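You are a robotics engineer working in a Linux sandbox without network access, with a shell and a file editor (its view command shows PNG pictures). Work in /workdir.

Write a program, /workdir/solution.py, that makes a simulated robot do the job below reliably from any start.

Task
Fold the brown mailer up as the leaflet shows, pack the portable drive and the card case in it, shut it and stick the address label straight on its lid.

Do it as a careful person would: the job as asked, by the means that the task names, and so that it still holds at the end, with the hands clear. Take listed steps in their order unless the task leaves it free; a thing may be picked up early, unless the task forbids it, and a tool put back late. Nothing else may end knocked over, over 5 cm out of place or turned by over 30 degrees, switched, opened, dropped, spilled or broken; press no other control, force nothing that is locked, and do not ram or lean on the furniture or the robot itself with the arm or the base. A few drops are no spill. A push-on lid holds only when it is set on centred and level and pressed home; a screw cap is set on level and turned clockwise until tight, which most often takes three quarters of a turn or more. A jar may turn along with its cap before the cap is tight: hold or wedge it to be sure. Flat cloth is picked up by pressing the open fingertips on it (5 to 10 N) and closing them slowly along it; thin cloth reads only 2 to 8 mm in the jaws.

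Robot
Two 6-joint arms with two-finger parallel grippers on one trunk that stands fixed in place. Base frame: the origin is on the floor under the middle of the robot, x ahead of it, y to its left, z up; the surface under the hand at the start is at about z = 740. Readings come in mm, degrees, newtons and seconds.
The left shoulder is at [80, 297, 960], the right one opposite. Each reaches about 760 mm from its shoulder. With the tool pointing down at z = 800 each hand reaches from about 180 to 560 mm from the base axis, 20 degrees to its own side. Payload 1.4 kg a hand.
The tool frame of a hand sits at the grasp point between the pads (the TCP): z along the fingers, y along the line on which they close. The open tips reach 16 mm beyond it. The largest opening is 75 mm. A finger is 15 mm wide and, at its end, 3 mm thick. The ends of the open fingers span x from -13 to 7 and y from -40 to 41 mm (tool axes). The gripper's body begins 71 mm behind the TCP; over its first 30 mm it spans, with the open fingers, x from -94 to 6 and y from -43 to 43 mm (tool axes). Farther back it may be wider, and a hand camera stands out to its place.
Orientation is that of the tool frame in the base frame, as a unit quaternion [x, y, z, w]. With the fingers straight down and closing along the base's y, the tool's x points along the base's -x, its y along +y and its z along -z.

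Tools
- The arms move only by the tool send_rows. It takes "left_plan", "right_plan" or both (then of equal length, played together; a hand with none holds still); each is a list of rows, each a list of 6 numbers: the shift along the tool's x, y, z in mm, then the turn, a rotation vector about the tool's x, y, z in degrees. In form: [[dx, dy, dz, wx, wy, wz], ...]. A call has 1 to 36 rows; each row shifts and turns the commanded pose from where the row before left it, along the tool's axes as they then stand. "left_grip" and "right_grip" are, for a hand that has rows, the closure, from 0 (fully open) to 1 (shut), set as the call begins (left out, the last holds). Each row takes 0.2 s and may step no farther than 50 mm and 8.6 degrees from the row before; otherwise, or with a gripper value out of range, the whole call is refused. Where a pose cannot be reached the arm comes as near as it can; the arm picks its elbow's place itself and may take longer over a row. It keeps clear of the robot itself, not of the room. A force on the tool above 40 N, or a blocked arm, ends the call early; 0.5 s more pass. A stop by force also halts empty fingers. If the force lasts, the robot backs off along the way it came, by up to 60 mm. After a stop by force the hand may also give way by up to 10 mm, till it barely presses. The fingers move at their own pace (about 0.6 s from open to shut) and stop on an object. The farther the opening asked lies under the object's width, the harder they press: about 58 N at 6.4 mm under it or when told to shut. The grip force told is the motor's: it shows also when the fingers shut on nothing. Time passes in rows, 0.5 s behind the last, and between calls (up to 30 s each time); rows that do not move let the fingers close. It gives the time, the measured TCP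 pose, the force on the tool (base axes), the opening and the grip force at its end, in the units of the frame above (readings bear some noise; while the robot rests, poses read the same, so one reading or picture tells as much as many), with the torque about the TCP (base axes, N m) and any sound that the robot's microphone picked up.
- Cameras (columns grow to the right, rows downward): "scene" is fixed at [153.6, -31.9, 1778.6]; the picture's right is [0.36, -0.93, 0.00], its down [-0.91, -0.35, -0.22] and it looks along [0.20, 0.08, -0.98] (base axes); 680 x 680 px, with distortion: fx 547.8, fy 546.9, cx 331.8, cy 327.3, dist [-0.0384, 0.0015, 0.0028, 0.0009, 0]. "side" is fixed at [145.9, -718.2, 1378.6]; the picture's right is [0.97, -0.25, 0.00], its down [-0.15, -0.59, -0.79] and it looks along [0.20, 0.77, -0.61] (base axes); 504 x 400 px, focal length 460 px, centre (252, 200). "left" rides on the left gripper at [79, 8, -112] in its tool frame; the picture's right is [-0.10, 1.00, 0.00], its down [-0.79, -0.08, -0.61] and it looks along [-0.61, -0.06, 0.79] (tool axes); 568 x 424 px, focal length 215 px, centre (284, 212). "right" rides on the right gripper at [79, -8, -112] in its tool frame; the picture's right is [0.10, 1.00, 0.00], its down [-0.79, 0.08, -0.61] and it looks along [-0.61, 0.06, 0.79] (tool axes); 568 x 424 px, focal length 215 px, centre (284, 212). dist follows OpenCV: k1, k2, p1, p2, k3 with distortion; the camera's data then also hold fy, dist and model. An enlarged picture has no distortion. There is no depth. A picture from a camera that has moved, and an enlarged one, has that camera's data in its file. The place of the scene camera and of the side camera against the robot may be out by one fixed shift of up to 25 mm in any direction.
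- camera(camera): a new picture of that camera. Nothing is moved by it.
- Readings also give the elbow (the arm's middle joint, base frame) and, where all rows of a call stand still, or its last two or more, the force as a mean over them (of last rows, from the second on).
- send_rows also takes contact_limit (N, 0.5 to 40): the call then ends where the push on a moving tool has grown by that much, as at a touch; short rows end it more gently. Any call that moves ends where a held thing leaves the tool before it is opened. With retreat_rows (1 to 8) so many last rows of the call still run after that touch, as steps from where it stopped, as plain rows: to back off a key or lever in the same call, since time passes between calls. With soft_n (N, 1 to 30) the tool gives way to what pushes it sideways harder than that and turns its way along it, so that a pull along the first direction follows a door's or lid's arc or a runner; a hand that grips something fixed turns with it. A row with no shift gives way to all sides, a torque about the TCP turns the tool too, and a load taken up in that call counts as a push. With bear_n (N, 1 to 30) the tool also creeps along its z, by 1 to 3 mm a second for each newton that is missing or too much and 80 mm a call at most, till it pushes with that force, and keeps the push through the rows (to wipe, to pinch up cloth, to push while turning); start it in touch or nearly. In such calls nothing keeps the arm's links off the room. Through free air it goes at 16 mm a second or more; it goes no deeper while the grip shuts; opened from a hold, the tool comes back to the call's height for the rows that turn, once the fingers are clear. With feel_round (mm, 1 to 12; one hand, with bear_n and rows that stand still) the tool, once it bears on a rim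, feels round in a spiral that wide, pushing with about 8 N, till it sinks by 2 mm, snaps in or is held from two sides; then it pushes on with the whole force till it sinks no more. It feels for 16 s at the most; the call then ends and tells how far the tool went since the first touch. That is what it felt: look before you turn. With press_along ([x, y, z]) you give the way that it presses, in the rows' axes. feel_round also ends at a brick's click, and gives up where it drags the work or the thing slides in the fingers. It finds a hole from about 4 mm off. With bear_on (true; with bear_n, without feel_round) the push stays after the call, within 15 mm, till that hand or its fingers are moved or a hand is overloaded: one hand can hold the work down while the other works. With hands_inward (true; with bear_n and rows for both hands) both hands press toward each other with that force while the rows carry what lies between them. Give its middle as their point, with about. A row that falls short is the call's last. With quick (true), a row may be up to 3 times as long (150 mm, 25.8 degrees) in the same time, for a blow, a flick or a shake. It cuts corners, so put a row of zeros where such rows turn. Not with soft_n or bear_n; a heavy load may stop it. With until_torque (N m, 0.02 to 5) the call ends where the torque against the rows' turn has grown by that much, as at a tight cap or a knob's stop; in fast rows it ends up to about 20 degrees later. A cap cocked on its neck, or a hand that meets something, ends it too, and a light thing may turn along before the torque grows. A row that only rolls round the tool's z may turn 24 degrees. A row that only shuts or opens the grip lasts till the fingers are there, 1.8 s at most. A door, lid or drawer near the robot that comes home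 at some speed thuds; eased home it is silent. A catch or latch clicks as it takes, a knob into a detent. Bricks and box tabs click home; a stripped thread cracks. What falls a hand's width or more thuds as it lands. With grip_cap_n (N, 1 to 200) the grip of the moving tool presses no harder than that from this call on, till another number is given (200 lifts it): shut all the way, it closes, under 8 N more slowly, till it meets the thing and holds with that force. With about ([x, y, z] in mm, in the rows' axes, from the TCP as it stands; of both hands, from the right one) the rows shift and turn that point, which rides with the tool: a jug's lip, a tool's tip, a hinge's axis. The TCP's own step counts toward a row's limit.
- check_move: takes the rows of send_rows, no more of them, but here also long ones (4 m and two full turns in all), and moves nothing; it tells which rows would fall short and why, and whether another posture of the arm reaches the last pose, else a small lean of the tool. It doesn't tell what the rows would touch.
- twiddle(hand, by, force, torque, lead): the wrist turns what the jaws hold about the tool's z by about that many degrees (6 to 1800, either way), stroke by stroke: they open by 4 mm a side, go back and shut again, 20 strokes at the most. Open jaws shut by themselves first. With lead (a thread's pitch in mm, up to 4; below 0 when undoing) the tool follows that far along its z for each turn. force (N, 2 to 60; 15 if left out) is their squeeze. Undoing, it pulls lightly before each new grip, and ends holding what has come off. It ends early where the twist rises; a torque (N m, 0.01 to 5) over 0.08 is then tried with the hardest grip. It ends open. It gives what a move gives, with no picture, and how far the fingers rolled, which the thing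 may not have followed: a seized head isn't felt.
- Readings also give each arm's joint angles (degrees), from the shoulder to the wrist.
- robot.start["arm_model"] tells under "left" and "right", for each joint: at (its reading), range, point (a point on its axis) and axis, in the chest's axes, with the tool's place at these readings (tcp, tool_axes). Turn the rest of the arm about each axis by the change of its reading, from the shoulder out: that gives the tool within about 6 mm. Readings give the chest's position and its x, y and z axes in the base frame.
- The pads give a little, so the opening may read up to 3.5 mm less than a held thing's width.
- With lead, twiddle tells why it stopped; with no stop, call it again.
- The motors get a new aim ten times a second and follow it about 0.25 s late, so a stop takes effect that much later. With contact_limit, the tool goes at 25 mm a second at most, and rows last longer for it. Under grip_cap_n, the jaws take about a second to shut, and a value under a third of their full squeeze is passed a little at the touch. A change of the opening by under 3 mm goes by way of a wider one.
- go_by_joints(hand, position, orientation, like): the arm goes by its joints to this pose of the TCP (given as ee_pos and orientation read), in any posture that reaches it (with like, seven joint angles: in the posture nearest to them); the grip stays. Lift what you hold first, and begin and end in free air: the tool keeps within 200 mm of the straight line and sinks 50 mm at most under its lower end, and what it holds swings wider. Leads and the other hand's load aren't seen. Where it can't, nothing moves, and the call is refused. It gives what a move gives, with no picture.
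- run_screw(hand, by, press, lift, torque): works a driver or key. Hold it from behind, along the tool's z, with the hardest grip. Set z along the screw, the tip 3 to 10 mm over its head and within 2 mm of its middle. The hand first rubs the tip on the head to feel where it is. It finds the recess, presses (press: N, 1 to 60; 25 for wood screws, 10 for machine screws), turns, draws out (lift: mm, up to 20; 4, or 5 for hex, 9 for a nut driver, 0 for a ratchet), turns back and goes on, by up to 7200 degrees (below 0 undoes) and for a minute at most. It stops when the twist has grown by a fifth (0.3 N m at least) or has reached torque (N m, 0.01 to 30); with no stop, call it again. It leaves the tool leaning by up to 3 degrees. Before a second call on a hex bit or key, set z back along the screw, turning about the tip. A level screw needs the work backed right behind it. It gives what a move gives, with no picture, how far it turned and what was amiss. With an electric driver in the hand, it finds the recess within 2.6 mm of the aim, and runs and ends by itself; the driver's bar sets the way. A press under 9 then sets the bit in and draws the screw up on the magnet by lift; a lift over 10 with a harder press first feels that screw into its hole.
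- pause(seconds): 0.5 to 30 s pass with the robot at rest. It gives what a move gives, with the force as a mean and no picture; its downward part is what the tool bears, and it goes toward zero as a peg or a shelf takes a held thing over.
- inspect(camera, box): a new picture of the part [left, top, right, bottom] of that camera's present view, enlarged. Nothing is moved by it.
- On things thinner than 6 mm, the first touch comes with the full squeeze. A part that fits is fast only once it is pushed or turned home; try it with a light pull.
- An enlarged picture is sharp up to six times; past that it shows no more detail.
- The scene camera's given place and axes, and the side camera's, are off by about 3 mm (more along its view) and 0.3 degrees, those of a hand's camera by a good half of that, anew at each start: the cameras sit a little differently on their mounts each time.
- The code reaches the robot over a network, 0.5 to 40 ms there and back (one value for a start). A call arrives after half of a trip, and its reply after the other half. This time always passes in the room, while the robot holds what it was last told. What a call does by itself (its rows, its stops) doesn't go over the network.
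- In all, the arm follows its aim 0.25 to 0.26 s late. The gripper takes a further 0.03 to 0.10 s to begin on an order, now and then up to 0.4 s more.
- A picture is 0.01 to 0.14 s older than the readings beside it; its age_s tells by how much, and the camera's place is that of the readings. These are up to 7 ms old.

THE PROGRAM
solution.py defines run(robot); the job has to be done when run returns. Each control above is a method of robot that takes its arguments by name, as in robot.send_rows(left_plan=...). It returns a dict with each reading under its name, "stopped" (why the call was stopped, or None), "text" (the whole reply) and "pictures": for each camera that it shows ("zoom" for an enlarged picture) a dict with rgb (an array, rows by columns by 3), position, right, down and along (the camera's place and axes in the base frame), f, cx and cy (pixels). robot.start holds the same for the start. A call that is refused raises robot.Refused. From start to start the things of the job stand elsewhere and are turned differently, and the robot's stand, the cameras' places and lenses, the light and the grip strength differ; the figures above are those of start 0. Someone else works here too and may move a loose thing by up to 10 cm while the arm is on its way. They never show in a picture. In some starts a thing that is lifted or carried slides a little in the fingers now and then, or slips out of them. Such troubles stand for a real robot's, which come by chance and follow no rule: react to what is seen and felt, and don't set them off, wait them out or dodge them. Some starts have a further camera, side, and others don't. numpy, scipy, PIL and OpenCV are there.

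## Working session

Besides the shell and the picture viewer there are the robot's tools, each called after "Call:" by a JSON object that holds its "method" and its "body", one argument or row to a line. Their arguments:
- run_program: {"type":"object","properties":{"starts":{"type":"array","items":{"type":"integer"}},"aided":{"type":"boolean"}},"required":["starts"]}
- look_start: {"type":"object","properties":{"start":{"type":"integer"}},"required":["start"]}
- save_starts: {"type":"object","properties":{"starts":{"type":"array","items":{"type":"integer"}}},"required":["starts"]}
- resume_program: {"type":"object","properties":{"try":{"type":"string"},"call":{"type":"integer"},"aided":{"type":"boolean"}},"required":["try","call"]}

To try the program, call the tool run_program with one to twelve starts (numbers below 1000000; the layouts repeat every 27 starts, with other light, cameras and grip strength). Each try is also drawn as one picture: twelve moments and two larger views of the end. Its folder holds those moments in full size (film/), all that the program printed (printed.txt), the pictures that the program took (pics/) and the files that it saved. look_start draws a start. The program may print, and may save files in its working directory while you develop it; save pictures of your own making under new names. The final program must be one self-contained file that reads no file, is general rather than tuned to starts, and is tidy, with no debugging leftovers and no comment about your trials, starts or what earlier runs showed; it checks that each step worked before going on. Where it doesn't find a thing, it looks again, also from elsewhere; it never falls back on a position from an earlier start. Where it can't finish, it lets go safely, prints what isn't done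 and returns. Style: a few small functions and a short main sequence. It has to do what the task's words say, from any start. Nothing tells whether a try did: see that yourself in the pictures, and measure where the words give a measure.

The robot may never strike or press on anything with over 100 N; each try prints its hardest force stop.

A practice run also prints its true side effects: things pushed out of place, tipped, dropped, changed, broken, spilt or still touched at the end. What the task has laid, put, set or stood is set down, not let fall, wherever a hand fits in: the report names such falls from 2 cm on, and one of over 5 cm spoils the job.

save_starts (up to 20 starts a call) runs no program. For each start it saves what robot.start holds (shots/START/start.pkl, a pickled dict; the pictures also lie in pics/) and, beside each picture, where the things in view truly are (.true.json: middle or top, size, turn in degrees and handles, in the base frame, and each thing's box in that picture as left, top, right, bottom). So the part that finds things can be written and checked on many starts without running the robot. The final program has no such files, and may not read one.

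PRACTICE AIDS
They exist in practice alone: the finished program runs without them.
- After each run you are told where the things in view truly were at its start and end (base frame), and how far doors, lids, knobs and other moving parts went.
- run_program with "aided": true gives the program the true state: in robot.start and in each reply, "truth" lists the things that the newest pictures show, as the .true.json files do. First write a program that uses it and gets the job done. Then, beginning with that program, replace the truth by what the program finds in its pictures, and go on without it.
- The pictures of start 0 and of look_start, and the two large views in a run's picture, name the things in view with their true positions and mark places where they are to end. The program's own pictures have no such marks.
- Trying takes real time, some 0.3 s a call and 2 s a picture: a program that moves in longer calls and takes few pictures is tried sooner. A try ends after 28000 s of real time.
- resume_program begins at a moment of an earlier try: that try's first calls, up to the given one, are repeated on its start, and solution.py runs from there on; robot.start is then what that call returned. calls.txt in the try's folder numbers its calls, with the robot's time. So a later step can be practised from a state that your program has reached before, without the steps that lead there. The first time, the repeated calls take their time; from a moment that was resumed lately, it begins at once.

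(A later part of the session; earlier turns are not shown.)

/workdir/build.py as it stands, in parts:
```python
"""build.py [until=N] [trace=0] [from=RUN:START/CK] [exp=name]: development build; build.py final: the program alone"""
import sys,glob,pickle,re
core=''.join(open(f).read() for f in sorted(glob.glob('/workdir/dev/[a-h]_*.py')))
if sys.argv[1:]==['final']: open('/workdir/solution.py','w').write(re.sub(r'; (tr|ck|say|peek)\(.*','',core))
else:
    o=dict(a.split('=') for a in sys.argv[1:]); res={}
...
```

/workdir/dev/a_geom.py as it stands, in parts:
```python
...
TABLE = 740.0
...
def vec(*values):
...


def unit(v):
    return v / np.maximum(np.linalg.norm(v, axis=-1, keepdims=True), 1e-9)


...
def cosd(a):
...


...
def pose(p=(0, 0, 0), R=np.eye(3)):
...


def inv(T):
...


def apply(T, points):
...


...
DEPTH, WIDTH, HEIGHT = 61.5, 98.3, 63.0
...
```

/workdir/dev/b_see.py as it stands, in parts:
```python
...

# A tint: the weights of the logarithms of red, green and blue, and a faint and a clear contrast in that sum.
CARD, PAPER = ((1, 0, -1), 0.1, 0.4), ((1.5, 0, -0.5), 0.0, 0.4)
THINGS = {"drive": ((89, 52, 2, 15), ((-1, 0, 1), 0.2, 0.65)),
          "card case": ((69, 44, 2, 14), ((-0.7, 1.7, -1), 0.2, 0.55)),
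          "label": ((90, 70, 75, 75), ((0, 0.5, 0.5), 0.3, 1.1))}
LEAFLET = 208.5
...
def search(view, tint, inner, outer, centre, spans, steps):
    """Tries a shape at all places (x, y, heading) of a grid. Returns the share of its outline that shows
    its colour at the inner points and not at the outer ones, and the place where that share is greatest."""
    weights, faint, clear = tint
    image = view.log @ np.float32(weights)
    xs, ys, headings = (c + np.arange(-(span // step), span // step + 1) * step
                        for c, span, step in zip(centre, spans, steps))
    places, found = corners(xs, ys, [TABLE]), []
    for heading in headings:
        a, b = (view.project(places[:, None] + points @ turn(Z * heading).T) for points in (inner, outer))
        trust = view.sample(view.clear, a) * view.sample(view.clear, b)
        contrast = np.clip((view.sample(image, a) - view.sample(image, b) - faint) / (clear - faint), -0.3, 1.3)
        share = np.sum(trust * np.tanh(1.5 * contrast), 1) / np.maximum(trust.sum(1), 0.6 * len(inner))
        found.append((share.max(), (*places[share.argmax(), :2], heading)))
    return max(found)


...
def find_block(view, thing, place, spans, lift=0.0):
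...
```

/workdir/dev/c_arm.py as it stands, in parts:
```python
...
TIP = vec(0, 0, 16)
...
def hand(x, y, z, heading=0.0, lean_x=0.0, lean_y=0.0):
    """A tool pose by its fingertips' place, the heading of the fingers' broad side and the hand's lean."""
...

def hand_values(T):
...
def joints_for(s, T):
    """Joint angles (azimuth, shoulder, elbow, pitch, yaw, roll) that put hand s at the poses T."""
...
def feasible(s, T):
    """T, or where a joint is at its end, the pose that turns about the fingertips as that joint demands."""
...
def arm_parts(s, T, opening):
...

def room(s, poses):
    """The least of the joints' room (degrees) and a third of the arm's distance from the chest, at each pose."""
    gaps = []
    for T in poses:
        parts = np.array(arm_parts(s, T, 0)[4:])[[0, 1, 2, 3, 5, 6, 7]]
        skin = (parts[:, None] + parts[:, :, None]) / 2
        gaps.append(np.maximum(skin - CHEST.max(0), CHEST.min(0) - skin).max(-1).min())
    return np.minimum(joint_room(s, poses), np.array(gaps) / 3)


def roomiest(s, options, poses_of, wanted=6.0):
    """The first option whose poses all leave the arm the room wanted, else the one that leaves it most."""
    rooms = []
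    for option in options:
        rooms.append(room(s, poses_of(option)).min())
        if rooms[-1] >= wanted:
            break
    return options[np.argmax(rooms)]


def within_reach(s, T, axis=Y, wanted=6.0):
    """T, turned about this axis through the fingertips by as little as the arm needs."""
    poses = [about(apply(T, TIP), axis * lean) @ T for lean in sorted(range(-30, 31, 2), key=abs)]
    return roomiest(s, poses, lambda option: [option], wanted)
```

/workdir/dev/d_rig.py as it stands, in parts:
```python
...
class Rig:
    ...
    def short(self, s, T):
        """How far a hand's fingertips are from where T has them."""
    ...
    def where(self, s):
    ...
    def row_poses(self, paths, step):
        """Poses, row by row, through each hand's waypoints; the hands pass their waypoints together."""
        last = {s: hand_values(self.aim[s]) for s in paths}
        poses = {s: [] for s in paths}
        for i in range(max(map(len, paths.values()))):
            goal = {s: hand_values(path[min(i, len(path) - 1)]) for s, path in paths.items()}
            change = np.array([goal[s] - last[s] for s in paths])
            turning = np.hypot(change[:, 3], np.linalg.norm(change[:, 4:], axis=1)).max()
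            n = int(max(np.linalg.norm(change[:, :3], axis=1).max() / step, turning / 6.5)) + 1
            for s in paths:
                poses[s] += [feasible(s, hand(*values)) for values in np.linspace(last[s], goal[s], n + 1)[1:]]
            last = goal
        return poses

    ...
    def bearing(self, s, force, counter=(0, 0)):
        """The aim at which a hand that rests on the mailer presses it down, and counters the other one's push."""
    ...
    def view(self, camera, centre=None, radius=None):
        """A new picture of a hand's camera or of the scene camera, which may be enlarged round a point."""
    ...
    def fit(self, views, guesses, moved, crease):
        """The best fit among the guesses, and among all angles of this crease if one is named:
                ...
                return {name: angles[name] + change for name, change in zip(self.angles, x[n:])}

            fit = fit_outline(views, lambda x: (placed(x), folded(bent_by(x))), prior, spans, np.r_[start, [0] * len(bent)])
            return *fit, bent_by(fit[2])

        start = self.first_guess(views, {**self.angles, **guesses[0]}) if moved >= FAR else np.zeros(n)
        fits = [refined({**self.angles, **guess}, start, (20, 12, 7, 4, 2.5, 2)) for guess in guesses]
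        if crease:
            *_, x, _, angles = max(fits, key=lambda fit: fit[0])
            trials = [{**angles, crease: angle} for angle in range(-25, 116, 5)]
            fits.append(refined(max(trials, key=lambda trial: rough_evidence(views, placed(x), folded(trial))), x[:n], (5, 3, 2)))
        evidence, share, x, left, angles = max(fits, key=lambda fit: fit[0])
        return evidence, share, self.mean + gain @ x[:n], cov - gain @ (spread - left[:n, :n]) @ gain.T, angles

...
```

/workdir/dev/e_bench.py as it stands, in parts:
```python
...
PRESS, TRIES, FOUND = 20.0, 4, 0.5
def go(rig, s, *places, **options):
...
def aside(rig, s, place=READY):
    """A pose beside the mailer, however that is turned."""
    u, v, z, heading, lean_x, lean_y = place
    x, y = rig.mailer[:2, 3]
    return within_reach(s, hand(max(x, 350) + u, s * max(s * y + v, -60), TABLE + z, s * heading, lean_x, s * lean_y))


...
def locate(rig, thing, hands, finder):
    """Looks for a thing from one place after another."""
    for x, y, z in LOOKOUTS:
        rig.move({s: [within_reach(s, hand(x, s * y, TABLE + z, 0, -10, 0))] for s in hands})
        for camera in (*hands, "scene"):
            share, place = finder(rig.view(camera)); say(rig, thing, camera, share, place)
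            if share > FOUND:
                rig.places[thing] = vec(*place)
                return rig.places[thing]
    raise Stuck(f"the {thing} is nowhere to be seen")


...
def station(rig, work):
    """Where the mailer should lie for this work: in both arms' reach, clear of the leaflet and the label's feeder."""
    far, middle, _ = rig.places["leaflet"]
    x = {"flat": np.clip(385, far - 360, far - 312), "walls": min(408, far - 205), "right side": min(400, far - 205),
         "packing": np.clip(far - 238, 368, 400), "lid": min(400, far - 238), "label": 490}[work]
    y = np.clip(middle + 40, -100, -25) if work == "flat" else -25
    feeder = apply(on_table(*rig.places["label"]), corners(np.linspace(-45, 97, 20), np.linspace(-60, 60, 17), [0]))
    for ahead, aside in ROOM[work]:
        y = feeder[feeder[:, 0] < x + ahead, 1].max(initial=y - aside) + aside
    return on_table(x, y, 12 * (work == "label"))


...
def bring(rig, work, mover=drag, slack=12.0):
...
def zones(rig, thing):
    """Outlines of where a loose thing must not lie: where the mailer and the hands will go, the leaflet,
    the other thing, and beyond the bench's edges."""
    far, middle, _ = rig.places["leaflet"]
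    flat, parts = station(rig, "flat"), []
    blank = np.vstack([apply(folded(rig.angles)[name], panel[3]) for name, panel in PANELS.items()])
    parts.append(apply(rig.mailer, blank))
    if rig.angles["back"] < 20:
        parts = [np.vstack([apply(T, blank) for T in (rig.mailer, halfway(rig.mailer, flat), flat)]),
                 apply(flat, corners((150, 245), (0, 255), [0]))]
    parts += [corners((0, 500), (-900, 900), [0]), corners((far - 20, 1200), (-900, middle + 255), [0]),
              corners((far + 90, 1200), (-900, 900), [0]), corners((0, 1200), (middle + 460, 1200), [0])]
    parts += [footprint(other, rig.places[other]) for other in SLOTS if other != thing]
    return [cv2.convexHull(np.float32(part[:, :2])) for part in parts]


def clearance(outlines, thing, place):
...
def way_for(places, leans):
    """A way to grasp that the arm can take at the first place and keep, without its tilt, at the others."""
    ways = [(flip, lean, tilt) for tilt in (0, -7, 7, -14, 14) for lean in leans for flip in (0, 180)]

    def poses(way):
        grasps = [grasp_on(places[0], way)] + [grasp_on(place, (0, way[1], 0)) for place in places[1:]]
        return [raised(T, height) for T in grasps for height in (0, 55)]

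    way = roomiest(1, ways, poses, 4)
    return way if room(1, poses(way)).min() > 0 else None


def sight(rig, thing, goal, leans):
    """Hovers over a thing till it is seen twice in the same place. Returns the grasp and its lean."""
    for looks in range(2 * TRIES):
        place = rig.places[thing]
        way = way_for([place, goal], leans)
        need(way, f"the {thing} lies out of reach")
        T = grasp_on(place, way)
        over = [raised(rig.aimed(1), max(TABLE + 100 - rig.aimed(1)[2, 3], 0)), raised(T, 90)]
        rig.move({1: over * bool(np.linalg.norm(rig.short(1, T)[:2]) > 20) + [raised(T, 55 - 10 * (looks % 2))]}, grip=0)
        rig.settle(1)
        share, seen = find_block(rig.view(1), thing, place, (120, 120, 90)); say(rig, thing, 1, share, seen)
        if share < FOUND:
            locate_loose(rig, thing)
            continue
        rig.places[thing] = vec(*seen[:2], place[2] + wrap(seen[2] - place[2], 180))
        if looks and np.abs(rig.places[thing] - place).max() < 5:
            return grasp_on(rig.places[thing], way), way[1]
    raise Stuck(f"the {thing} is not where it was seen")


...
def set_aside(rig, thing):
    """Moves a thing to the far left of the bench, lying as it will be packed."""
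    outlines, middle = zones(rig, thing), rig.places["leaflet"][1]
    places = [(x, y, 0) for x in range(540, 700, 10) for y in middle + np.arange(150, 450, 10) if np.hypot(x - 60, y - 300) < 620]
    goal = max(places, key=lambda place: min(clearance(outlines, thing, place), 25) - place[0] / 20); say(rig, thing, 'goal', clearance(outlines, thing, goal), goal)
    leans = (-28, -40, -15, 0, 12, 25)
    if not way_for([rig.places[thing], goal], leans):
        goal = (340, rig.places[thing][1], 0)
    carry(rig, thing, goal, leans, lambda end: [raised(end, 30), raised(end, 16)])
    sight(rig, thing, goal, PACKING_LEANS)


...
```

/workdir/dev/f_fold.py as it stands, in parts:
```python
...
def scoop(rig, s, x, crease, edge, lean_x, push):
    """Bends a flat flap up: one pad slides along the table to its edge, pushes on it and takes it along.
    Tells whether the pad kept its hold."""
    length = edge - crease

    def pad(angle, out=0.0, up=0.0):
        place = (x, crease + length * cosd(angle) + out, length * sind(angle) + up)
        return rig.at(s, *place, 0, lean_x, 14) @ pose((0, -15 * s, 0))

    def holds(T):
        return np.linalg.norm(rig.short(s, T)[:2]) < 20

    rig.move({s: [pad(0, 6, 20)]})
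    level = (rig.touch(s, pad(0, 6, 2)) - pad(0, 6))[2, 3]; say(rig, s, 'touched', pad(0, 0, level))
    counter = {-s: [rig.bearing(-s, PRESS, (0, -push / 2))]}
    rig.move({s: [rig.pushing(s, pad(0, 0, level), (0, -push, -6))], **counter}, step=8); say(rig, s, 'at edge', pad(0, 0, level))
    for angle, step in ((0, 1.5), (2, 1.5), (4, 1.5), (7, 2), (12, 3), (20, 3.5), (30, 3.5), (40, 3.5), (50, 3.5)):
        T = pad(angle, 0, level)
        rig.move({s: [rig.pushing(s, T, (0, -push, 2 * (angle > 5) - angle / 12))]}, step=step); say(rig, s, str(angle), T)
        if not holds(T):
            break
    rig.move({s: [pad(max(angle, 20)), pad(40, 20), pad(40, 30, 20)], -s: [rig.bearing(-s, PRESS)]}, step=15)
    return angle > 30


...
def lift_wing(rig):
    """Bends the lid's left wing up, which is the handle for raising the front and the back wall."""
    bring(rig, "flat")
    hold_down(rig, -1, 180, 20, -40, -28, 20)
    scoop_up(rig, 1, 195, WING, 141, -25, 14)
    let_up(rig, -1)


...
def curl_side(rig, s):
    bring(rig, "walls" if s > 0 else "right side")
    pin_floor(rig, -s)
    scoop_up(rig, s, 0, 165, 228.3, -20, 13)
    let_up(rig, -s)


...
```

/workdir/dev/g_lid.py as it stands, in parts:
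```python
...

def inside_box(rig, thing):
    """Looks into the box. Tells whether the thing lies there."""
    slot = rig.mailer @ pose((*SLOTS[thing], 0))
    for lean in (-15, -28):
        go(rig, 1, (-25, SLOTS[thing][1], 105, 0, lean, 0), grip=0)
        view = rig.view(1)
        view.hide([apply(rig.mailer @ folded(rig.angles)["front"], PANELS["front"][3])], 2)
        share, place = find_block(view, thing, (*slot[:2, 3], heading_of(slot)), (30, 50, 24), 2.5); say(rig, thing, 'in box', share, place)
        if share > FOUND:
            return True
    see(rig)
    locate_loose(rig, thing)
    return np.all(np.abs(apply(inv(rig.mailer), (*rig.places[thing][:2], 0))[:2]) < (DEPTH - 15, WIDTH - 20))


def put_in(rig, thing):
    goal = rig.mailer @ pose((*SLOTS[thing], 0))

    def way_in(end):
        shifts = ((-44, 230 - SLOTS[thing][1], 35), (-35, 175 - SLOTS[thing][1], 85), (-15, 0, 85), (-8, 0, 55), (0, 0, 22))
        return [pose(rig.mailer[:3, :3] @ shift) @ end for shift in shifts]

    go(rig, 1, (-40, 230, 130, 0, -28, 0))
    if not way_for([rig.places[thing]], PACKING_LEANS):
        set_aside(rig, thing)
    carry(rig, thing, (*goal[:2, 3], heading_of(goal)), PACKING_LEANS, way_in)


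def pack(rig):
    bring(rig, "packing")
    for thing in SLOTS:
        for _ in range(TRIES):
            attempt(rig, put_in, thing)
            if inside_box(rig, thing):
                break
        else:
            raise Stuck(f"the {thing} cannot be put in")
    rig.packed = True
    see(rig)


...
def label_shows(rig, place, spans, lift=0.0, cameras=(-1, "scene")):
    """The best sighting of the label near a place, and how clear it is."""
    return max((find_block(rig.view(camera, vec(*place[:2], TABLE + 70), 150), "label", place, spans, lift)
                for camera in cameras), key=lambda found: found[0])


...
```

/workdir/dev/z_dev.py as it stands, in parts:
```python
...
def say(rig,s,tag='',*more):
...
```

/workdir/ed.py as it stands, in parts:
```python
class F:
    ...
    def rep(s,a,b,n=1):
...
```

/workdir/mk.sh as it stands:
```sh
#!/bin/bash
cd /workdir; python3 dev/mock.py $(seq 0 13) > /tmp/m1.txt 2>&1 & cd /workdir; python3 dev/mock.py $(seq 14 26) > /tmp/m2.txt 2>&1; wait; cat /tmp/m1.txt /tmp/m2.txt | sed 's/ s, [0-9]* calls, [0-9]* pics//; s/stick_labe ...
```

```bash
cd /workdir && cp -r dev dev_ctx14 && cat > /tmp/e1.py <<'EOF'
from ed import F
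f=F('f_fold')
f.rep("return np.linalg.norm(rig.short(s, T)[:2]) < 20","return np.linalg.norm(rig.short(s, T)[:2]) < 1.4 * push")
f.rep("counter = {-s: [rig.bearing(-s, PRESS, (0, -push / 2))]}","counter = {-s: [rig.bearing(-s, PRESS + 2, (0, -0.55 * push))]}")
f.rep("(0, -push, 2 * (angle > 5) - angle / 12))]}","(0, -push * cosd(angle), 2 * (angle > 5) - angle / 12))]}")
f.rep("WING, 141, -25, 14)","WING, 141, -25, 20)")
f.rep("228.3, -20, 13)","228.3, -20, 16)")
b=F('b_see')
b.rep('''# A tint: the weights of the logarithms of red, green and blue, and a faint and a clear contrast in that sum.
CARD, PAPER = ((1, 0, -1), 0.1, 0.4), ((1.5, 0, -0.5), 0.0, 0.4)
THINGS = {"drive": ((89, 52, 2, 15), ((-1, 0, 1), 0.2, 0.65)),
          "card case": ((69, 44, 2, 14), ((-0.7, 1.7, -1), 0.2, 0.55)),
          "label": ((90, 70, 75, 75), ((0, 0.5, 0.5), 0.3, 1.1))}''','''# A tint: the weights of the logarithms of red, green and blue, the least value of that sum that counts,
# and a faint and a clear contrast in it.
CARD, PAPER = ((1, 0, -1), -0.35, 0.1, 0.4), ((1.5, 0, -0.5), 0, 0.0, 0.4)
THINGS = {"drive": ((89, 52, 2, 15), ((-1, 0, 1), 0, 0.2, 0.65)),
          "card case": ((69, 44, 2, 14), ((-0.7, 1.7, -1), 0, 0.2, 0.55)),
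          "label": ((90, 70, 75, 75), ((0, 0.5, 0.5), 0, 0.3, 1.1))}''')
b.rep('''    weights, faint, clear = tint
    image = view.log @ np.float32(weights)''','''    weights, least, faint, clear = tint
    image = np.maximum(view.log @ np.float32(weights), np.float32(least))''')
c=F('c_arm')
c.rep('''def room(s, poses):
    """The least of the joints' room (degrees) and a third of the arm's distance from the chest, at each pose."""
    gaps = []
    for T in poses:
        parts = np.array(arm_parts(s, T, 0)[4:])[[0, 1, 2, 3, 5, 6, 7]]
        skin = (parts[:, None] + parts[:, :, None]) / 2
''','''def room(s, poses, opening=0.0):
    """The least of the joints' room (degrees) and a third of the arm's distance from the chest, at each pose."""
    gaps = []
    for T in poses:
        parts = arm_parts(s, T, opening)
        skin = np.vstack([(part[:, None] + part).reshape(-1, 3) / 2 for part in parts[:8] + parts[9:]])
''')
c.rep('''def roomiest(s, options, poses_of, wanted=6.0):''','''def roomiest(s, options, poses_of, wanted=6.0, opening=0.0):''')
c.rep("rooms.append(room(s, poses_of(option)).min())","rooms.append(room(s, poses_of(option), opening).min())")
c.rep('''    return roomiest(s, poses, lambda option: [option], wanted)
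''','''    return roomiest(s, poses, lambda option: [option], wanted)


def unstretched(s, T):
    """T, drawn toward the shoulder till the elbow is well bent: a stretched arm strays from its readings."""
    inward = pose(10 * unit((vec(60, 300 * s, 0) - T[:3, 3]) * (1, 1, 0)))
    while joints_for(s, T[None])[0][2] < 64:
        T = inward @ T
    return T
''')
d=F('d_rig')
d.rep("goal = {s: hand_values(path[min(i, len(path) - 1)]) for s, path in paths.items()}","goal = {s: hand_values(feasible(s, path[min(i, len(path) - 1)])) for s, path in paths.items()}")
e=F('e_bench')
e.rep('''    return within_reach(s, hand(max(x, 350) + u, s * max(s * y + v, -60), TABLE + z, s * heading, lean_x, s * lean_y))''',
'''    T = hand(max(x, 350) + u, s * max(s * y + v, -60), TABLE + z, s * heading, lean_x, s * lean_y)
    return within_reach(s, unstretched(s, T))''')
e.rep('''        for camera in (*hands, "scene"):
            share, place = finder(rig.view(camera)); say(rig, thing, camera, share, place)
''','''        for camera in ("scene", *hands):
            share, place = finder(rig.view(camera)); say(rig, thing, camera, share, place)
''')
e.rep('''np.clip(385, far - 360, far - 312)''','''np.clip(385, far - 372, far - 312)''')
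e.rep('''"packing": np.clip(far - 238, 368, 400), "lid": min(400, far - 238)''','''"packing": 370, "lid": min(370, far - 238)''')
e.rep("middle + 460, 1200","middle + 485, 1200")
e.rep('''    way = roomiest(1, ways, poses, 4)
    return way if room(1, poses(way)).min() > 0 else None''','''    way = roomiest(1, ways, poses, 5, 75)
    return way if room(1, poses(way), 75).min() > 0 else None''')
e.rep('''        share, seen = find_block(rig.view(1), thing, place, (120, 120, 90)); say(rig, thing, 1, share, seen)
''','''        view = rig.view(1)
        share, seen = max((find_block(view, thing, place, spans) for spans in ((12, 12, 12), (120, 120, 90))), key=first); say(rig, thing, 1, share, seen)
''')
e.rep('''for y in middle + np.arange(150, 450, 10) if np.hypot(x - 60, y - 300) < 620]
    goal = max(places, key=lambda place: min(clearance(outlines, thing, place), 25) - place[0] / 20);''','''for y in middle + np.arange(150, 470, 10)]
    goal = max(places, key=lambda place: min(clearance(outlines, thing, place), 20) + place[1] / 100
               - max(np.hypot(place[0] - 60, place[1] - 300) - 500, 0) / 8);''')
a=F('a_geom')
a.rep('''def unit(v):''','''def first(items):
    return items[0]


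def unit(v):''')
d.rep("key=lambda fit: fit[0]","key=first",2)
g=F('g_lid')
g.rep("key=lambda found: found[0]","key=first")
g.rep('''    for lean in (-15, -28):
        go(rig, 1, (-25,''','''    if abs(apply(inv(rig.mailer) @ rig.where(1), TIP)[1]) > WIDTH:
        go(rig, 1, BESIDE_BOX)
    for lean in (-15, -28):
        go(rig, 1, (-25,''')
g.rep("go(rig, 1, (-40, 230, 130, 0, -28, 0))\n","go(rig, 1, BESIDE_BOX)\n")
g.rep('''def inside_box(rig, thing):''','''BESIDE_BOX = (-40, 230, 130, 0, -28, 0)


def inside_box(rig, thing):''')
g.rep('bring(rig, "packing")','bring(rig, "packing", slack=9)')
EOF
cat ed.py; python3 -c "
import sys; sys.path.insert(0,'.'); exec(open('/tmp/e1.py').read())"; python3 build.py fails=5; time V=E ./mk.sh 3000 > /tmp/mkE.txt; head -c 6000 /tmp/mkE.txt
```

```text
class F:
    def __init__(s,n): s.p='/workdir/dev/'+n+'.py'; s.s=open(s.p).read()
    def rep(s,a,b,n=1):
        assert a in s.s,a
        assert n==0 or s.s.count(a)==n,(s.s.count(a),a)
        s.s=s.s.replace(a,b); open(s.p,'w').write(s.s); return s
    def span(s,a,b,new):
        i=s.s.index(a); j=s.s.index(b,i+1) if b else len(s.s); s.s=s.s[:i]+new+s.s[j:]; open(s.p,'w').write(s.s); return s
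start 0: 1109 ['d 570,345 c25', 'c 560,275 c22', 'c 560,275 c22'] [[307, -25, 0], [408, 40, 0], [400, 170, 0], [408, 40, 0], [370, -25, 0]]
    survey/calibrate: elbowr 6; hold_down/plant: feederr 7; set_back/let_up: feederr 9; drag/let_up: elbowr 12; fold_lid/bend_flap: elbowl 4; fold_lid/crimp_wing: feederr 12; bring/push: elbowl -1;  stick_label/lay_label: elbowr -9
start 1: 1073 ['d 570,370 c19'] [[385, -30, 0], [408, -25, 0], [400, 78, 0], [408, -25, 0], [370, -25, 0]]
    survey/calibrate: elbowl 12; lift_wing/scoop_up: elbowl 6; scoop_up/scoop: hands 9, elbowl 12; tip_front/carry_wing: elbowl 12; tip_front/leave_wing: elbowl 12; fold_lid/bend_flap: elbowl 4; fold_lid/crimp_wing: feederr 12; bring/push: elbowl -1;  stick_label/lay_label: elbowr -9
start 2: 1077 ['d 570,413 c25'] [[385, 31, 0], [408, 47, 0], [400, 180, 0], [408, 47, 0], [370, -25, 0]]
    survey/calibrate: elbowl 8, elbowr 10; hold_down/plant: elbowr 6, feederr 7; scoop_up/scoop: hands 10, elbowr 8; lift_wing/let_up: elbowr -3; tip_front/carry_wing: elbowl 12; set_back/let_up: feederr 9; drag/let_up: elbowr 8; carry/sight: elbowl -11; put_in/carry: elbowl -8, slabl 6; fold_lid/bend_flap: elbowl 4; fold_lid/crimp_wing: feederr 12; bring/push: elbowl 1;  stick_label/lay_label: elbowr -9
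start 3: 1083 ['d 570,276 c25', 'c 560,206 c22'] [[385, -100, 0], [408, -25, 0], [400, 33, 0], [408, -25, 0], [370, -25, 0]]
    survey/calibrate: elbowl 7; lift_wing/scoop_up: elbowl -7; scoop_up/scoop: elbowl -2, hands 8; tip_front/carry_wing: elbowl 6; tip_front/leave_wing: elbowl 6; fold_lid/bend_flap: elbowl 4; bring/push: elbowl -1;  stick_label/lay_label: elbowr -9
start 4: 1087 ['c 560,338 c25', 'd 570,268 c22'] [[367, -42, 0], [408, -24, 0], [400, 110, 0], [408, -24, 0], [370, -25, 0]]
    survey/calibrate: elbowl 10; blank1@0.1: leaflet 0; blank1@0.2: leaflet 1; blank1@0.3: leaflet 3; blank1@0.4: leaflet 6; scoop_up/scoop: hands 10; fold_lid/bend_flap: elbowl 4; fold_lid/crimp_wing: feederr 12; bring/push: elbowl -1;  stick_label/lay_label: elbowr -9
start 5: 1092 ['c 560,292 c23', 'd 570,222 c22'] [[328, -100, 0], [408, -25, 0], [400, 21, 0], [408, -25, 0], [370, -25, 0]]
    survey/calibrate: elbowl 9; scoop_up/scoop: hands 11; hold_down/plant: feederr 9; set_back/let_up: feederr 11; close_side/sweep_side: feederr 11; fold_lid/bend_flap: elbowl 4; bring/push: elbowl -1;  stick_label/lay_label: elbowr -9
start 6: 1088 ['c 560,339 c25', 'd 570,269 c22'] [[310, -51, 0], [408, -25, 0], [400, 80, 0], [408, -25, 0], [370, -25, 0]]
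    survey/calibrate: elbowl 10; hold_down/plant: feederr 8; set_back/let_up: feederr 9; fold_lid/bend_flap: elbowl 4; fold_lid/crimp_wing: feederr 12; bring/push: elbowl -1;  stick_label/lay_label: elbowr -9
start 7: 1099 ['c 560,343 c23', 'd 570,273 c22'] [[283, -57, 0], [390, -25, 0], [390, 49, 0], [390, -25, 0], [370, -25, 0], [357, -25, 0]]
    survey/calibrate: elbowl 10; set_aside/carry: elbowl 4; carry/set_down: elbowl 3; hold_down/plant: feederr 8, slabr 10; set_back/let_up: feederr 10; fold_lid/bend_flap: elbowl 9; bring/push: elbowl -1;  stick_label/lay_label: elbowr -9
start 8: 1089 ['c 560,342 c25', 'd 570,272 c22'] [[385, -48, 0], [408, -25, 0], [400, 33, 0], [408, -25, 0], [370, -25, 0]]
    survey/calibrate: elbowl 6; carry/sight: elbowl -10; set_aside/carry: elbowl -6; drag/plant: elbowl -6; lift_wing/scoop_up: elbowl 4; scoop_up/scoop: elbowl 9, hands 9; tip_front/carry_wing: elbowl 11; tip_front/leave_wing: elbowl 11; fold_lid/bend_flap: elbowl 4; bring/push: elbowl -1;  stick_label/lay_label: elbowr -9
start 9: 1078 ['d 570,408 c25'] [[385, 26, 0], [408, 30, 0], [400, 160, 0], [408, 30, 0], [370, -25, 0]]
    survey/calibrate: elbowr 10; hold_down/plant: elbowr 8, feederr 7; scoop_up/scoop: hands 10, elbowr 9; lift_wing/let_up: elbowr -1; set_back/let_up: feederr 9; carry/sight: elbowl -12; put_in/carry: elbowl -9, slabl 9; fold_lid/bend_flap: elbowl 4; fold_lid/crimp_wing: feederr 12; bring/push: elbowl -1;  stick_label/lay_label: elbowr -9
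start 10: 1084 ['c 560,338 c25', 'd 560,278 c12'] [[385, -25, 0], [408, -25, 0], [400, 57, 0], [408, -25, 0], [370, -25, 0]]
    survey/calibrate: elbowl 9; lift_wing/scoop_up: elbowl 7; scoop_up/scoop: hands 9; lift_wing/let_up: elbowr 11; fold_lid/bend_flap: elbowl 4; fold_lid/crimp_wing: feederr 12; bring/push: elbowl -1;  stick_label/lay_label: elbowr -9
start 11: 1053 ['d 570,342 c25', 'c 560,272 c22'] [[385, -48, 0], [408, -25, 0], [370, -25, 0]]
    survey/calibrate: elbowl 7; blank1@0.1: leaflet 1; blank1@0.2: leaflet 5; lift_wing/scoop_up: elbowl 4; scoop_up/scoop: elbowl 9, hands 9; tip_front/carry_wing: elbowl 11; tip_front/leave_wing: elbowl 11; fold_lid/bend_flap: elbowl 4; bring/push: elbowl -1; stick_label/take_label: elbowr -24, feederr 6; stick_label/lay_label: elbowr -9
start 12: 1055 ['c 560,307 c23', 'd 570,237 c22'] [[388, -93, 0], [408, -25, 0], [370, -25, 0]]
    survey/calibrate: elbowl 9; carry/sight: elbowl -18; set_aside/carry: elbowl -13; lift_wing/scoop_up: elbowl -7; scoop_up/scoop: elbowl -2, hands 8; tip_front/carry_wing: elbowl 6; tip_front/leave_wing: elbowl 6; fold_lid/bend_flap: elbowl 4; bring/push: elbowl -1;  stick_label/lay_label: elbowr -9
start 13: 1086 ['d 570,288 c25', 'c 560,218 c22'] [[376, -100, 0], [408, -25, 0], [400, 12, 0], [408, -25, 0], [370, -25, 0]]
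    survey/calibrate: elbowl 8; carry/sight: elbowl 8; set_aside/carry: elbowl 10; lift_wing/scoop_up: elbowl -2; scoop_up/scoop: elbowl 3, hands 8; tip_front/carry_wing: elbowl 11; tip_front/leave_wing: elbowl 11; hold_down/plant: feederr 12; fold_lid/bend_flap: elbowl 4; bring/push: elbowl -1;  stick_label/lay_label: elbowr -9
start 14: 1054 ['c 560,307 c20', 'd 610,237 c22'] [[427, -93, 0], [408, -25, 0], [370, -25, 0]]
    survey/calibrate: elbowl 9, elbowr 9; carry/sight: elbowl -8; set_aside/carry: elbowl -5; carry/set_down: elbowl 11; set_aside/sight: elbowl 9; lift_wing/scoop_up: elbowl -24; scoop_up/scoop: elbowl -41, hands 7, rooml 7; li
real	1m8.832s
user	2m8.969s
sys	0m1.212s
```

```bash
cd /workdir && tail -n 27 /tmp/mkE.txt | sed 's/fold_lid\/bend_flap: elbowl 4; //; s/bring\/push: elbowl -1;//; s/stick_label\/lay_label: elbowr -9//; s/[a-z_]*\/[a-z_]*: [a-z]* \(7\|8\|9\|1[0-2]\); //g' | cut -c1-700; grep -c '!!' /tmp/mkE.txt; grep -c ROW /tmp/mkE.txt
```

```text
    lift_wing/scoop_up: elbowl -2; scoop_up/scoop: elbowl 3, hands 8;   
start 14: 1054 ['c 560,307 c20', 'd 610,237 c22'] [[427, -93, 0], [408, -25, 0], [370, -25, 0]]
    survey/calibrate: elbowl 9, elbowr 9; carry/sight: elbowl -8; set_aside/carry: elbowl -5; lift_wing/scoop_up: elbowl -24; scoop_up/scoop: elbowl -41, hands 7, rooml 7; lift_wing/let_up: elbowr 4; tip_front/pinch_wing: elbowl -10; tip_front/carry_wing: elbowl -21; tip_front/leave_wing: elbowl -22; lift_back/pinch_wing: elbowl -10; lift_back/swing_wing: elbowl 6;  stick_label/take_label: elbowr -8, feederr 6; 
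start 15: 1067 ['d 570,345 c25', 'c 560,275 c22'] [[408, -25, 0], [400, 77, 0], [408, -25, 0], [370, -25, 0]]
      
start 16: 1091 ['d 590,399 c20', 'c 560,329 c22'] [[385, -3, 0], [408, 54, 0], [400, 184, 0], [408, 54, 0], [370, -25, 0]]
    carry/sight: elbowl -12; set_aside/carry: elbowl -8; bring/push: elbowl 2;  
start 17: 1087 ['c 560,304 c23', 'd 570,234 c22'] [[367, -96, 0], [408, -25, 0], [400, 22, 0], [408, -25, 0], [370, -25, 0]]
    survey/calibrate: elbowl 6; carry/sight: elbowl 6; set_aside/carry: elbowl 2; carry/set_down: elbowl 1; blank1@0.1: leaflet 0; blank1@0.2: leaflet 0; blank1@0.3: leaflet 2; blank1@0.4: leaflet 5; lift_wing/scoop_up: elbowl 4; scoop_up/scoop: elbowl 8, hands 9;   
start 18: 1092 ['d 570,339 c25', 'c 560,269 c22'] [[328, -51, 0], [408, 34, 0], [400, 164, 0], [408, 34, 0], [370, -25, 0]]
    blank1@0.1: feeder 3;   
start 19: 1086 ['d 570,337 c25', 'c 560,267 c22'] [[370, -33, 0], [408, -8, 0], [400, 122, 0], [408, -8, 0], [370, -25, 0]]
      
start 20: 1074 ['d 560,418 c13'] [[433, -25, 0], [408, -25, 0], [400, 70, 0], [408, -25, 0], [370, -25, 0]]
    survey/calibrate: elbowl 11, elbowr 10; hold_down/plant: elbowr -3; lift_wing/scoop_up: elbowl -27; scoop_up/scoop: elbowl -16, hands 7, elbowr -2; lift_wing/let_up: elbowr -14; tip_front/pinch_wing: elbowl -6; tip_front/carry_wing: elbowl -19; tip_front/leave_wing: elbowl -18; lift_back/pinch_wing: elbowl -6; lift_back/leave_wing: elbowl 5; carry/sight: elbowl -13; put_in/carry: elbowl -9;   
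start 21: 1078 ['d 670,327 c24'] [[385, -63, 0], [408, -25, 0], [400, 74, 0], [408, -25, 0], [370, -25, 0]]
    survey/calibrate: elbowl 12, elbowr 10; set_aside/sight: elbowl -2; lift_wing/scoop_up: elbowl 1; scoop_up/scoop: elbowl 6, hands 9; carry/sight: elbowl -2; put_in/carry: elbowl 1, slabl 6;   
start 22: 1068 ['c 560,316 c23', 'd 570,246 c22', 'd 570,246 c22'] [[322, -84, 0], [408, -25, 0], [370, -25, 0]]
    blank1@0.4: leaflet 6; blank1@0.5: leaflet 6; blank1@0.6: leaflet 6; blank1@0.7: leaflet 6;   
start 23: 1088 ['c 560,286 c23', 'd 570,216 c20'] [[379, -85, 0], [408, -25, 0], [400, 41, 0], [408, -25, 0], [370, -25, 0]]
    lift_wing/scoop_up: elbowl -0; scoop_up/scoop: elbowl 5, hands 9;   
start 24: 1062 ['c 560,280 c23', 'd 570,210 c22'] [[292, -100, 0], [399, -25, 0], [370, -25, 0]]
     
start 25: 1088 ['c 560,301 c23', 'd 570,231 c22'] [[331, -99, 0], [408, -25, 0], [400, 0, 0], [408, -25, 0], [370, -25, 0]]
      
start 26: 1095 ['c 560,310 c23', 'd 570,240 c22'] [[325, -90, 0], [408, -25, 0], [400, 48, 0], [408, -25, 0], [370, -25, 0]]
    set_aside/carry: elbowl 3; carry/set_down: elbowl 1;   
0
0
```

Call:
{"method": "run_program", "body": {
  "starts": [3,24,12,17,20,21,2,8,16,22,1,4],
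  "aided": true
}}

```text
start 3: the program ran to its end; ended at 1298 s after 918 calls; force stops 0; side effects: none; picture: runs/084_start3/film.png
truly, at the start (base frame, mm): brown mailer middle [403.0, -113.0, 741.0], turned -104.0 degrees; portable drive middle [542.0, 182.0, 749.0], turned 175.0 degrees; brown mailer inside top [407.0, -114.0, 743.0], turned -104.0 degrees; card case middle [433.0, 234.0, 748.0], turned 1.0 degrees; address label middle [520.0, -426.0, 815.0], turned -100.0 degrees; brown mailer right front ear middle [285.0, -211.0, 741.0], turned to -0.0 degrees (shut 90.0, open 0.0); brown mailer right outer wall middle [372.0, -239.0, 741.0], turned to 0.0 degrees (shut 90.0, open 0.0); brown mailer right wall top middle [364.0, -273.0, 741.0], turned to 0.0 degrees (shut 90.0, open 0.0); brown mailer right inner wall middle [356.0, -307.0, 741.0], turned to 0.0 degrees (shut 90.0, open 0.0); brown mailer front wall middle [313.0, -91.0, 741.0], turned to 0.0 degrees (shut 90.0, open 0.0); brown mailer right back ear middle [463.0, -254.0, 741.0], turned to 0.0 degrees (shut 90.0, open 0.0); brown mailer back wall middle [493.0, -135.0, 741.0], turned to -0.0 degrees (shut 90.0, open 0.0); brown mailer right lid wing middle [557.0, -264.0, 741.0], turned to 0.0 degrees (shut 90.0, open 0.0); brown mailer left front ear middle [342.0, 27.0, 741.0], turned to -0.0 degrees (shut 90.0, open 0.0); brown mailer left outer wall middle [433.0, 13.0, 741.0], turned to 0.0 degrees (shut 90.0, open 0.0); brown mailer lid middle [582.0, -156.0, 741.0], turned to -0.0 degrees (shut 90.0, open 0.0)
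truly, at the end (base frame, mm): brown mailer middle [315.0, 16.0, 801.0], turned -109.0 degrees; portable drive middle [572.0, 300.0, 749.0], turned 180.0 degrees; brown mailer inside top [317.0, 15.0, 797.0], turned -109.0 degrees; card case middle [560.0, 228.0, 748.0], turned 0.0 degrees; address label middle [520.0, -426.0, 815.0], turned -100.0 degrees; brown mailer right inner wall middle [351.0, -121.0, 823.0], turned to 36.8 degrees (shut 90.0, open 0.0); brown mailer right wall top middle [319.0, -130.0, 815.0], turned to 38.0 degrees (shut 90.0, open 0.0); brown mailer left inner wall middle [379.0, 204.0, 801.0], turned to -0.1 degrees (shut 90.0, open 0.0); brown mailer right front ear middle [303.0, -84.0, 846.0], turned to 82.0 degrees (shut 90.0, open 0.0); brown mailer left wall top middle [368.0, 172.0, 801.0], turned to 0.2 degrees (shut 90.0, open 0.0); brown mailer right outer wall middle [300.0, -103.0, 807.0], turned to 51.9 degrees (shut 90.0, open 0.0); brown mailer left outer wall middle [356.0, 139.0, 801.0], turned to 0.8 degrees (shut 90.0, open 0.0); brown mailer left front ear middle [367.0, 104.0, 846.0], turned to 79.6 degrees (shut 90.0, open 0.0); brown mailer right back ear middle [330.0, -86.0, 769.0], turned to 96.7 degrees (shut 90.0, open 0.0); brown mailer right lid wing middle [413.0, -133.0, 742.0], turned to 0.4 degrees (shut 90.0, open 0.0); brown mailer front wall middle [326.0, 12.0, 872.0], turned to 83.5 degrees (shut 90.0, open 0.0)
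truly, parts that move: brown mailer right front ear turns from 90 (shut) to 0 (open) degrees: -0 at the start, -17.9 to 136.8 on the way, 82 at the end; brown mailer right outer wall turns from 90 (shut) to 0 (open) degrees: 0 at the start, -0.1 to 91.6 on the way, 51.9 at the end; brown mailer right wall top turns from 90 (shut) to 0 (open) degrees: 0 at the start, -1.5 to 66.9 on the way, 38 at the end; brown mailer right inner wall turns from 90 (shut) to 0 (open) degrees: 0 at the start, 0 to 69.9 on the way, 36.8 at the end; brown mailer front wall turns from 90 (shut) to 0 (open) degrees: 0 at the start, 0 to 142.7 on the way, 83.5 at the end; brown mailer right back ear turns from 90 (shut) to 0 (open) degrees: 0 at the start, -12.6 to 161.6 on the way, 96.7 at the end; brown mailer back wall turns from 90 (shut) to 0 (open) degrees: -0 at the start, -0.1 to 98.2 on the way, 74 at the end; brown mailer right lid wing turns from 90 (shut) to 0 (open) degrees: 0 at the start, 0 to 0.6 on the way, 0.4 at the end
<lambda>: stopped in row 3 (right hand): the held thing left the tool; the commanded pose is now the measured one
<lambda>: an inner wall's tabs do not click home
<lambda>: an inner wall's tabs do not click home
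Not done: closing the side walls the mailer cannot be made out call 918 real 2273

start 24: the program ran to its end; ended at 920 s after 637 calls; force stops 0; side effects: none; picture: runs/084_start24/film.png
truly, at the start (base frame, mm): brown mailer middle [224.0, -161.0, 741.0], turned -90.0 degrees; portable drive middle [224.0, 128.0, 749.0], turned -130.0 degrees; brown mailer inside top [228.0, -161.0, 743.0], turned -90.0 degrees; card case middle [488.0, 110.0, 748.0], turned 178.0 degrees; address label middle [342.0, -538.0, 815.0], turned -62.0 degrees; brown mailer right back ear middle [317.0, -283.0, 741.0], turned to 0.0 degrees (shut 90.0, open 0.0); brown mailer right outer wall middle [225.0, -291.0, 741.0], turned to 0.0 degrees (shut 90.0, open 0.0); brown mailer right wall top middle [225.0, -326.0, 741.0], turned to 0.0 degrees (shut 90.0, open 0.0); brown mailer right inner wall middle [225.0, -360.0, 741.0], turned to 0.0 degrees (shut 90.0, open 0.0); brown mailer left wall top middle [223.0, 4.0, 741.0], turned to 0.0 degrees (shut 90.0, open 0.0); brown mailer back wall middle [317.0, -160.0, 741.0], turned to -0.0 degrees (shut 90.0, open 0.0); brown mailer left inner wall middle [223.0, 38.0, 741.0], turned to 0.0 degrees (shut 90.0, open 0.0); brown mailer left outer wall middle [223.0, -31.0, 741.0], turned to 0.0 degrees (shut 90.0, open 0.0); brown mailer left back ear middle [315.0, -38.0, 741.0], turned to 0.0 degrees (shut 90.0, open 0.0); brown mailer right lid wing middle [410.0, -270.0, 741.0], turned to 0.0 degrees (shut 90.0, open 0.0); brown mailer right front ear middle [133.0, -284.0, 741.0], turned to -0.0 degrees (shut 90.0, open 0.0)
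truly, at the end (base frame, mm): brown mailer middle [393.0, -28.0, 741.0], turned -92.0 degrees; portable drive middle [574.0, 206.0, 749.0], turned -1.0 degrees; brown mailer inside top [397.0, -29.0, 743.0], turned -92.0 degrees; card case middle [561.0, 279.0, 748.0], turned -180.0 degrees; address label middle [342.0, -538.0, 815.0], turned -62.0 degrees; brown mailer right inner wall middle [384.0, -227.0, 742.0], turned to -0.5 degrees (shut 90.0, open 0.0); brown mailer left inner wall middle [401.0, 171.0, 742.0], turned to -0.1 degrees (shut 90.0, open 0.0); brown mailer right lid wing middle [467.0, -142.0, 864.0], turned to 0.3 degrees (shut 90.0, open 0.0); brown mailer right wall top middle [386.0, -193.0, 742.0], turned to -0.4 degrees (shut 90.0, open 0.0); brown mailer left wall top middle [400.0, 136.0, 742.0], turned to 0.3 degrees (shut 90.0, open 0.0); brown mailer left lid wing middle [475.0, 79.0, 864.0], turned to 3.7 degrees (shut 90.0, open 0.0); brown mailer left front ear middle [358.0, 71.0, 775.0], turned to 82.6 degrees (shut 90.0, open 0.0); brown mailer right outer wall middle [387.0, -158.0, 742.0], turned to 0.7 degrees (shut 90.0, open 0.0); brown mailer right front ear middle [350.0, -125.0, 775.0], turned to 82.7 degrees (shut 90.0, open 0.0); brown mailer left outer wall middle [398.0, 101.0, 742.0], turned to 0.2 degrees (shut 90.0, open 0.0); brown mailer right back ear middle [428.0, -130.0, 775.0], turned to 79.6 degrees (shut 90.0, open 0.0)
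truly, parts that move: brown mailer right back ear turns from 90 (shut) to 0 (open) degrees: 0 at the start, -21.2 to 134 on the way, 79.6 at the end; brown mailer right outer wall turns from 90 (shut) to 0 (open) degrees: 0 at the start, -1.1 to 3.6 on the way, 0.7 at the end; brown mailer right wall top turns from 90 (shut) to 0 (open) degrees: 0 at the start, -0.5 to 12.7 on the way, -0.4 at the end; brown mailer right inner wall turns from 90 (shut) to 0 (open) degrees: 0 at the start, -0.6 to 14.1 on the way, -0.5 at the end; brown mailer left wall top turns from 90 (shut) to 0 (open) degrees: 0 at the start, 0 to 0.6 on the way, 0.3 at the end; brown mailer back wall turns from 90 (shut) to 0 (open) degrees: -0 at the start, -0.2 to 98.3 on the way, 81.9 at the end; brown mailer left inner wall turns from 90 (shut) to 0 (open) degrees: 0 at the start, -0.1 to 0 on the way, -0.1 at the end; brown mailer left outer wall turns from 90 (shut) to 0 (open) degrees: 0 at the start, -0.1 to 0.9 on the way, 0.2 at the end
Not done: closing the side walls a crease of the mailer, ('inner', -1), springs back call 637 real 1763

start 12: the program ran to its end; ended at 1509 s after 997 calls; force stops 0; side effects: none; picture: runs/084_start12/film.png
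truly, at the start (base frame, mm): brown mailer middle [381.0, -165.0, 741.0], turned -65.0 degrees; portable drive middle [399.0, 198.0, 749.0], turned -52.0 degrees; brown mailer inside top [384.0, -163.0, 743.0], turned -65.0 degrees; card case middle [540.0, 107.0, 748.0], turned -118.0 degrees; address label middle [569.0, -391.0, 815.0], turned -92.0 degrees; brown mailer front wall middle [297.0, -204.0, 741.0], turned to 0.0 degrees (shut 90.0, open 0.0); brown mailer right front ear middle [350.0, -315.0, 741.0], turned to -0.0 degrees (shut 90.0, open 0.0); brown mailer right outer wall middle [436.0, -282.0, 741.0], turned to 0.0 degrees (shut 90.0, open 0.0); brown mailer left inner wall middle [296.0, 15.0, 741.0], turned to 0.0 degrees (shut 90.0, open 0.0); brown mailer left front ear middle [246.0, -93.0, 741.0], turned to -0.0 degrees (shut 90.0, open 0.0); brown mailer left wall top middle [311.0, -16.0, 741.0], turned to 0.0 degrees (shut 90.0, open 0.0); brown mailer right wall top middle [451.0, -314.0, 741.0], turned to 0.0 degrees (shut 90.0, open 0.0); brown mailer back wall middle [465.0, -125.0, 741.0], turned to -0.0 degrees (shut 90.0, open 0.0); brown mailer left outer wall middle [325.0, -47.0, 741.0], turned to 0.0 degrees (shut 90.0, open 0.0); brown mailer right back ear middle [516.0, -237.0, 741.0], turned to 0.0 degrees (shut 90.0, open 0.0); brown mailer right inner wall middle [465.0, -345.0, 741.0], turned to 0.0 degrees (shut 90.0, open 0.0)
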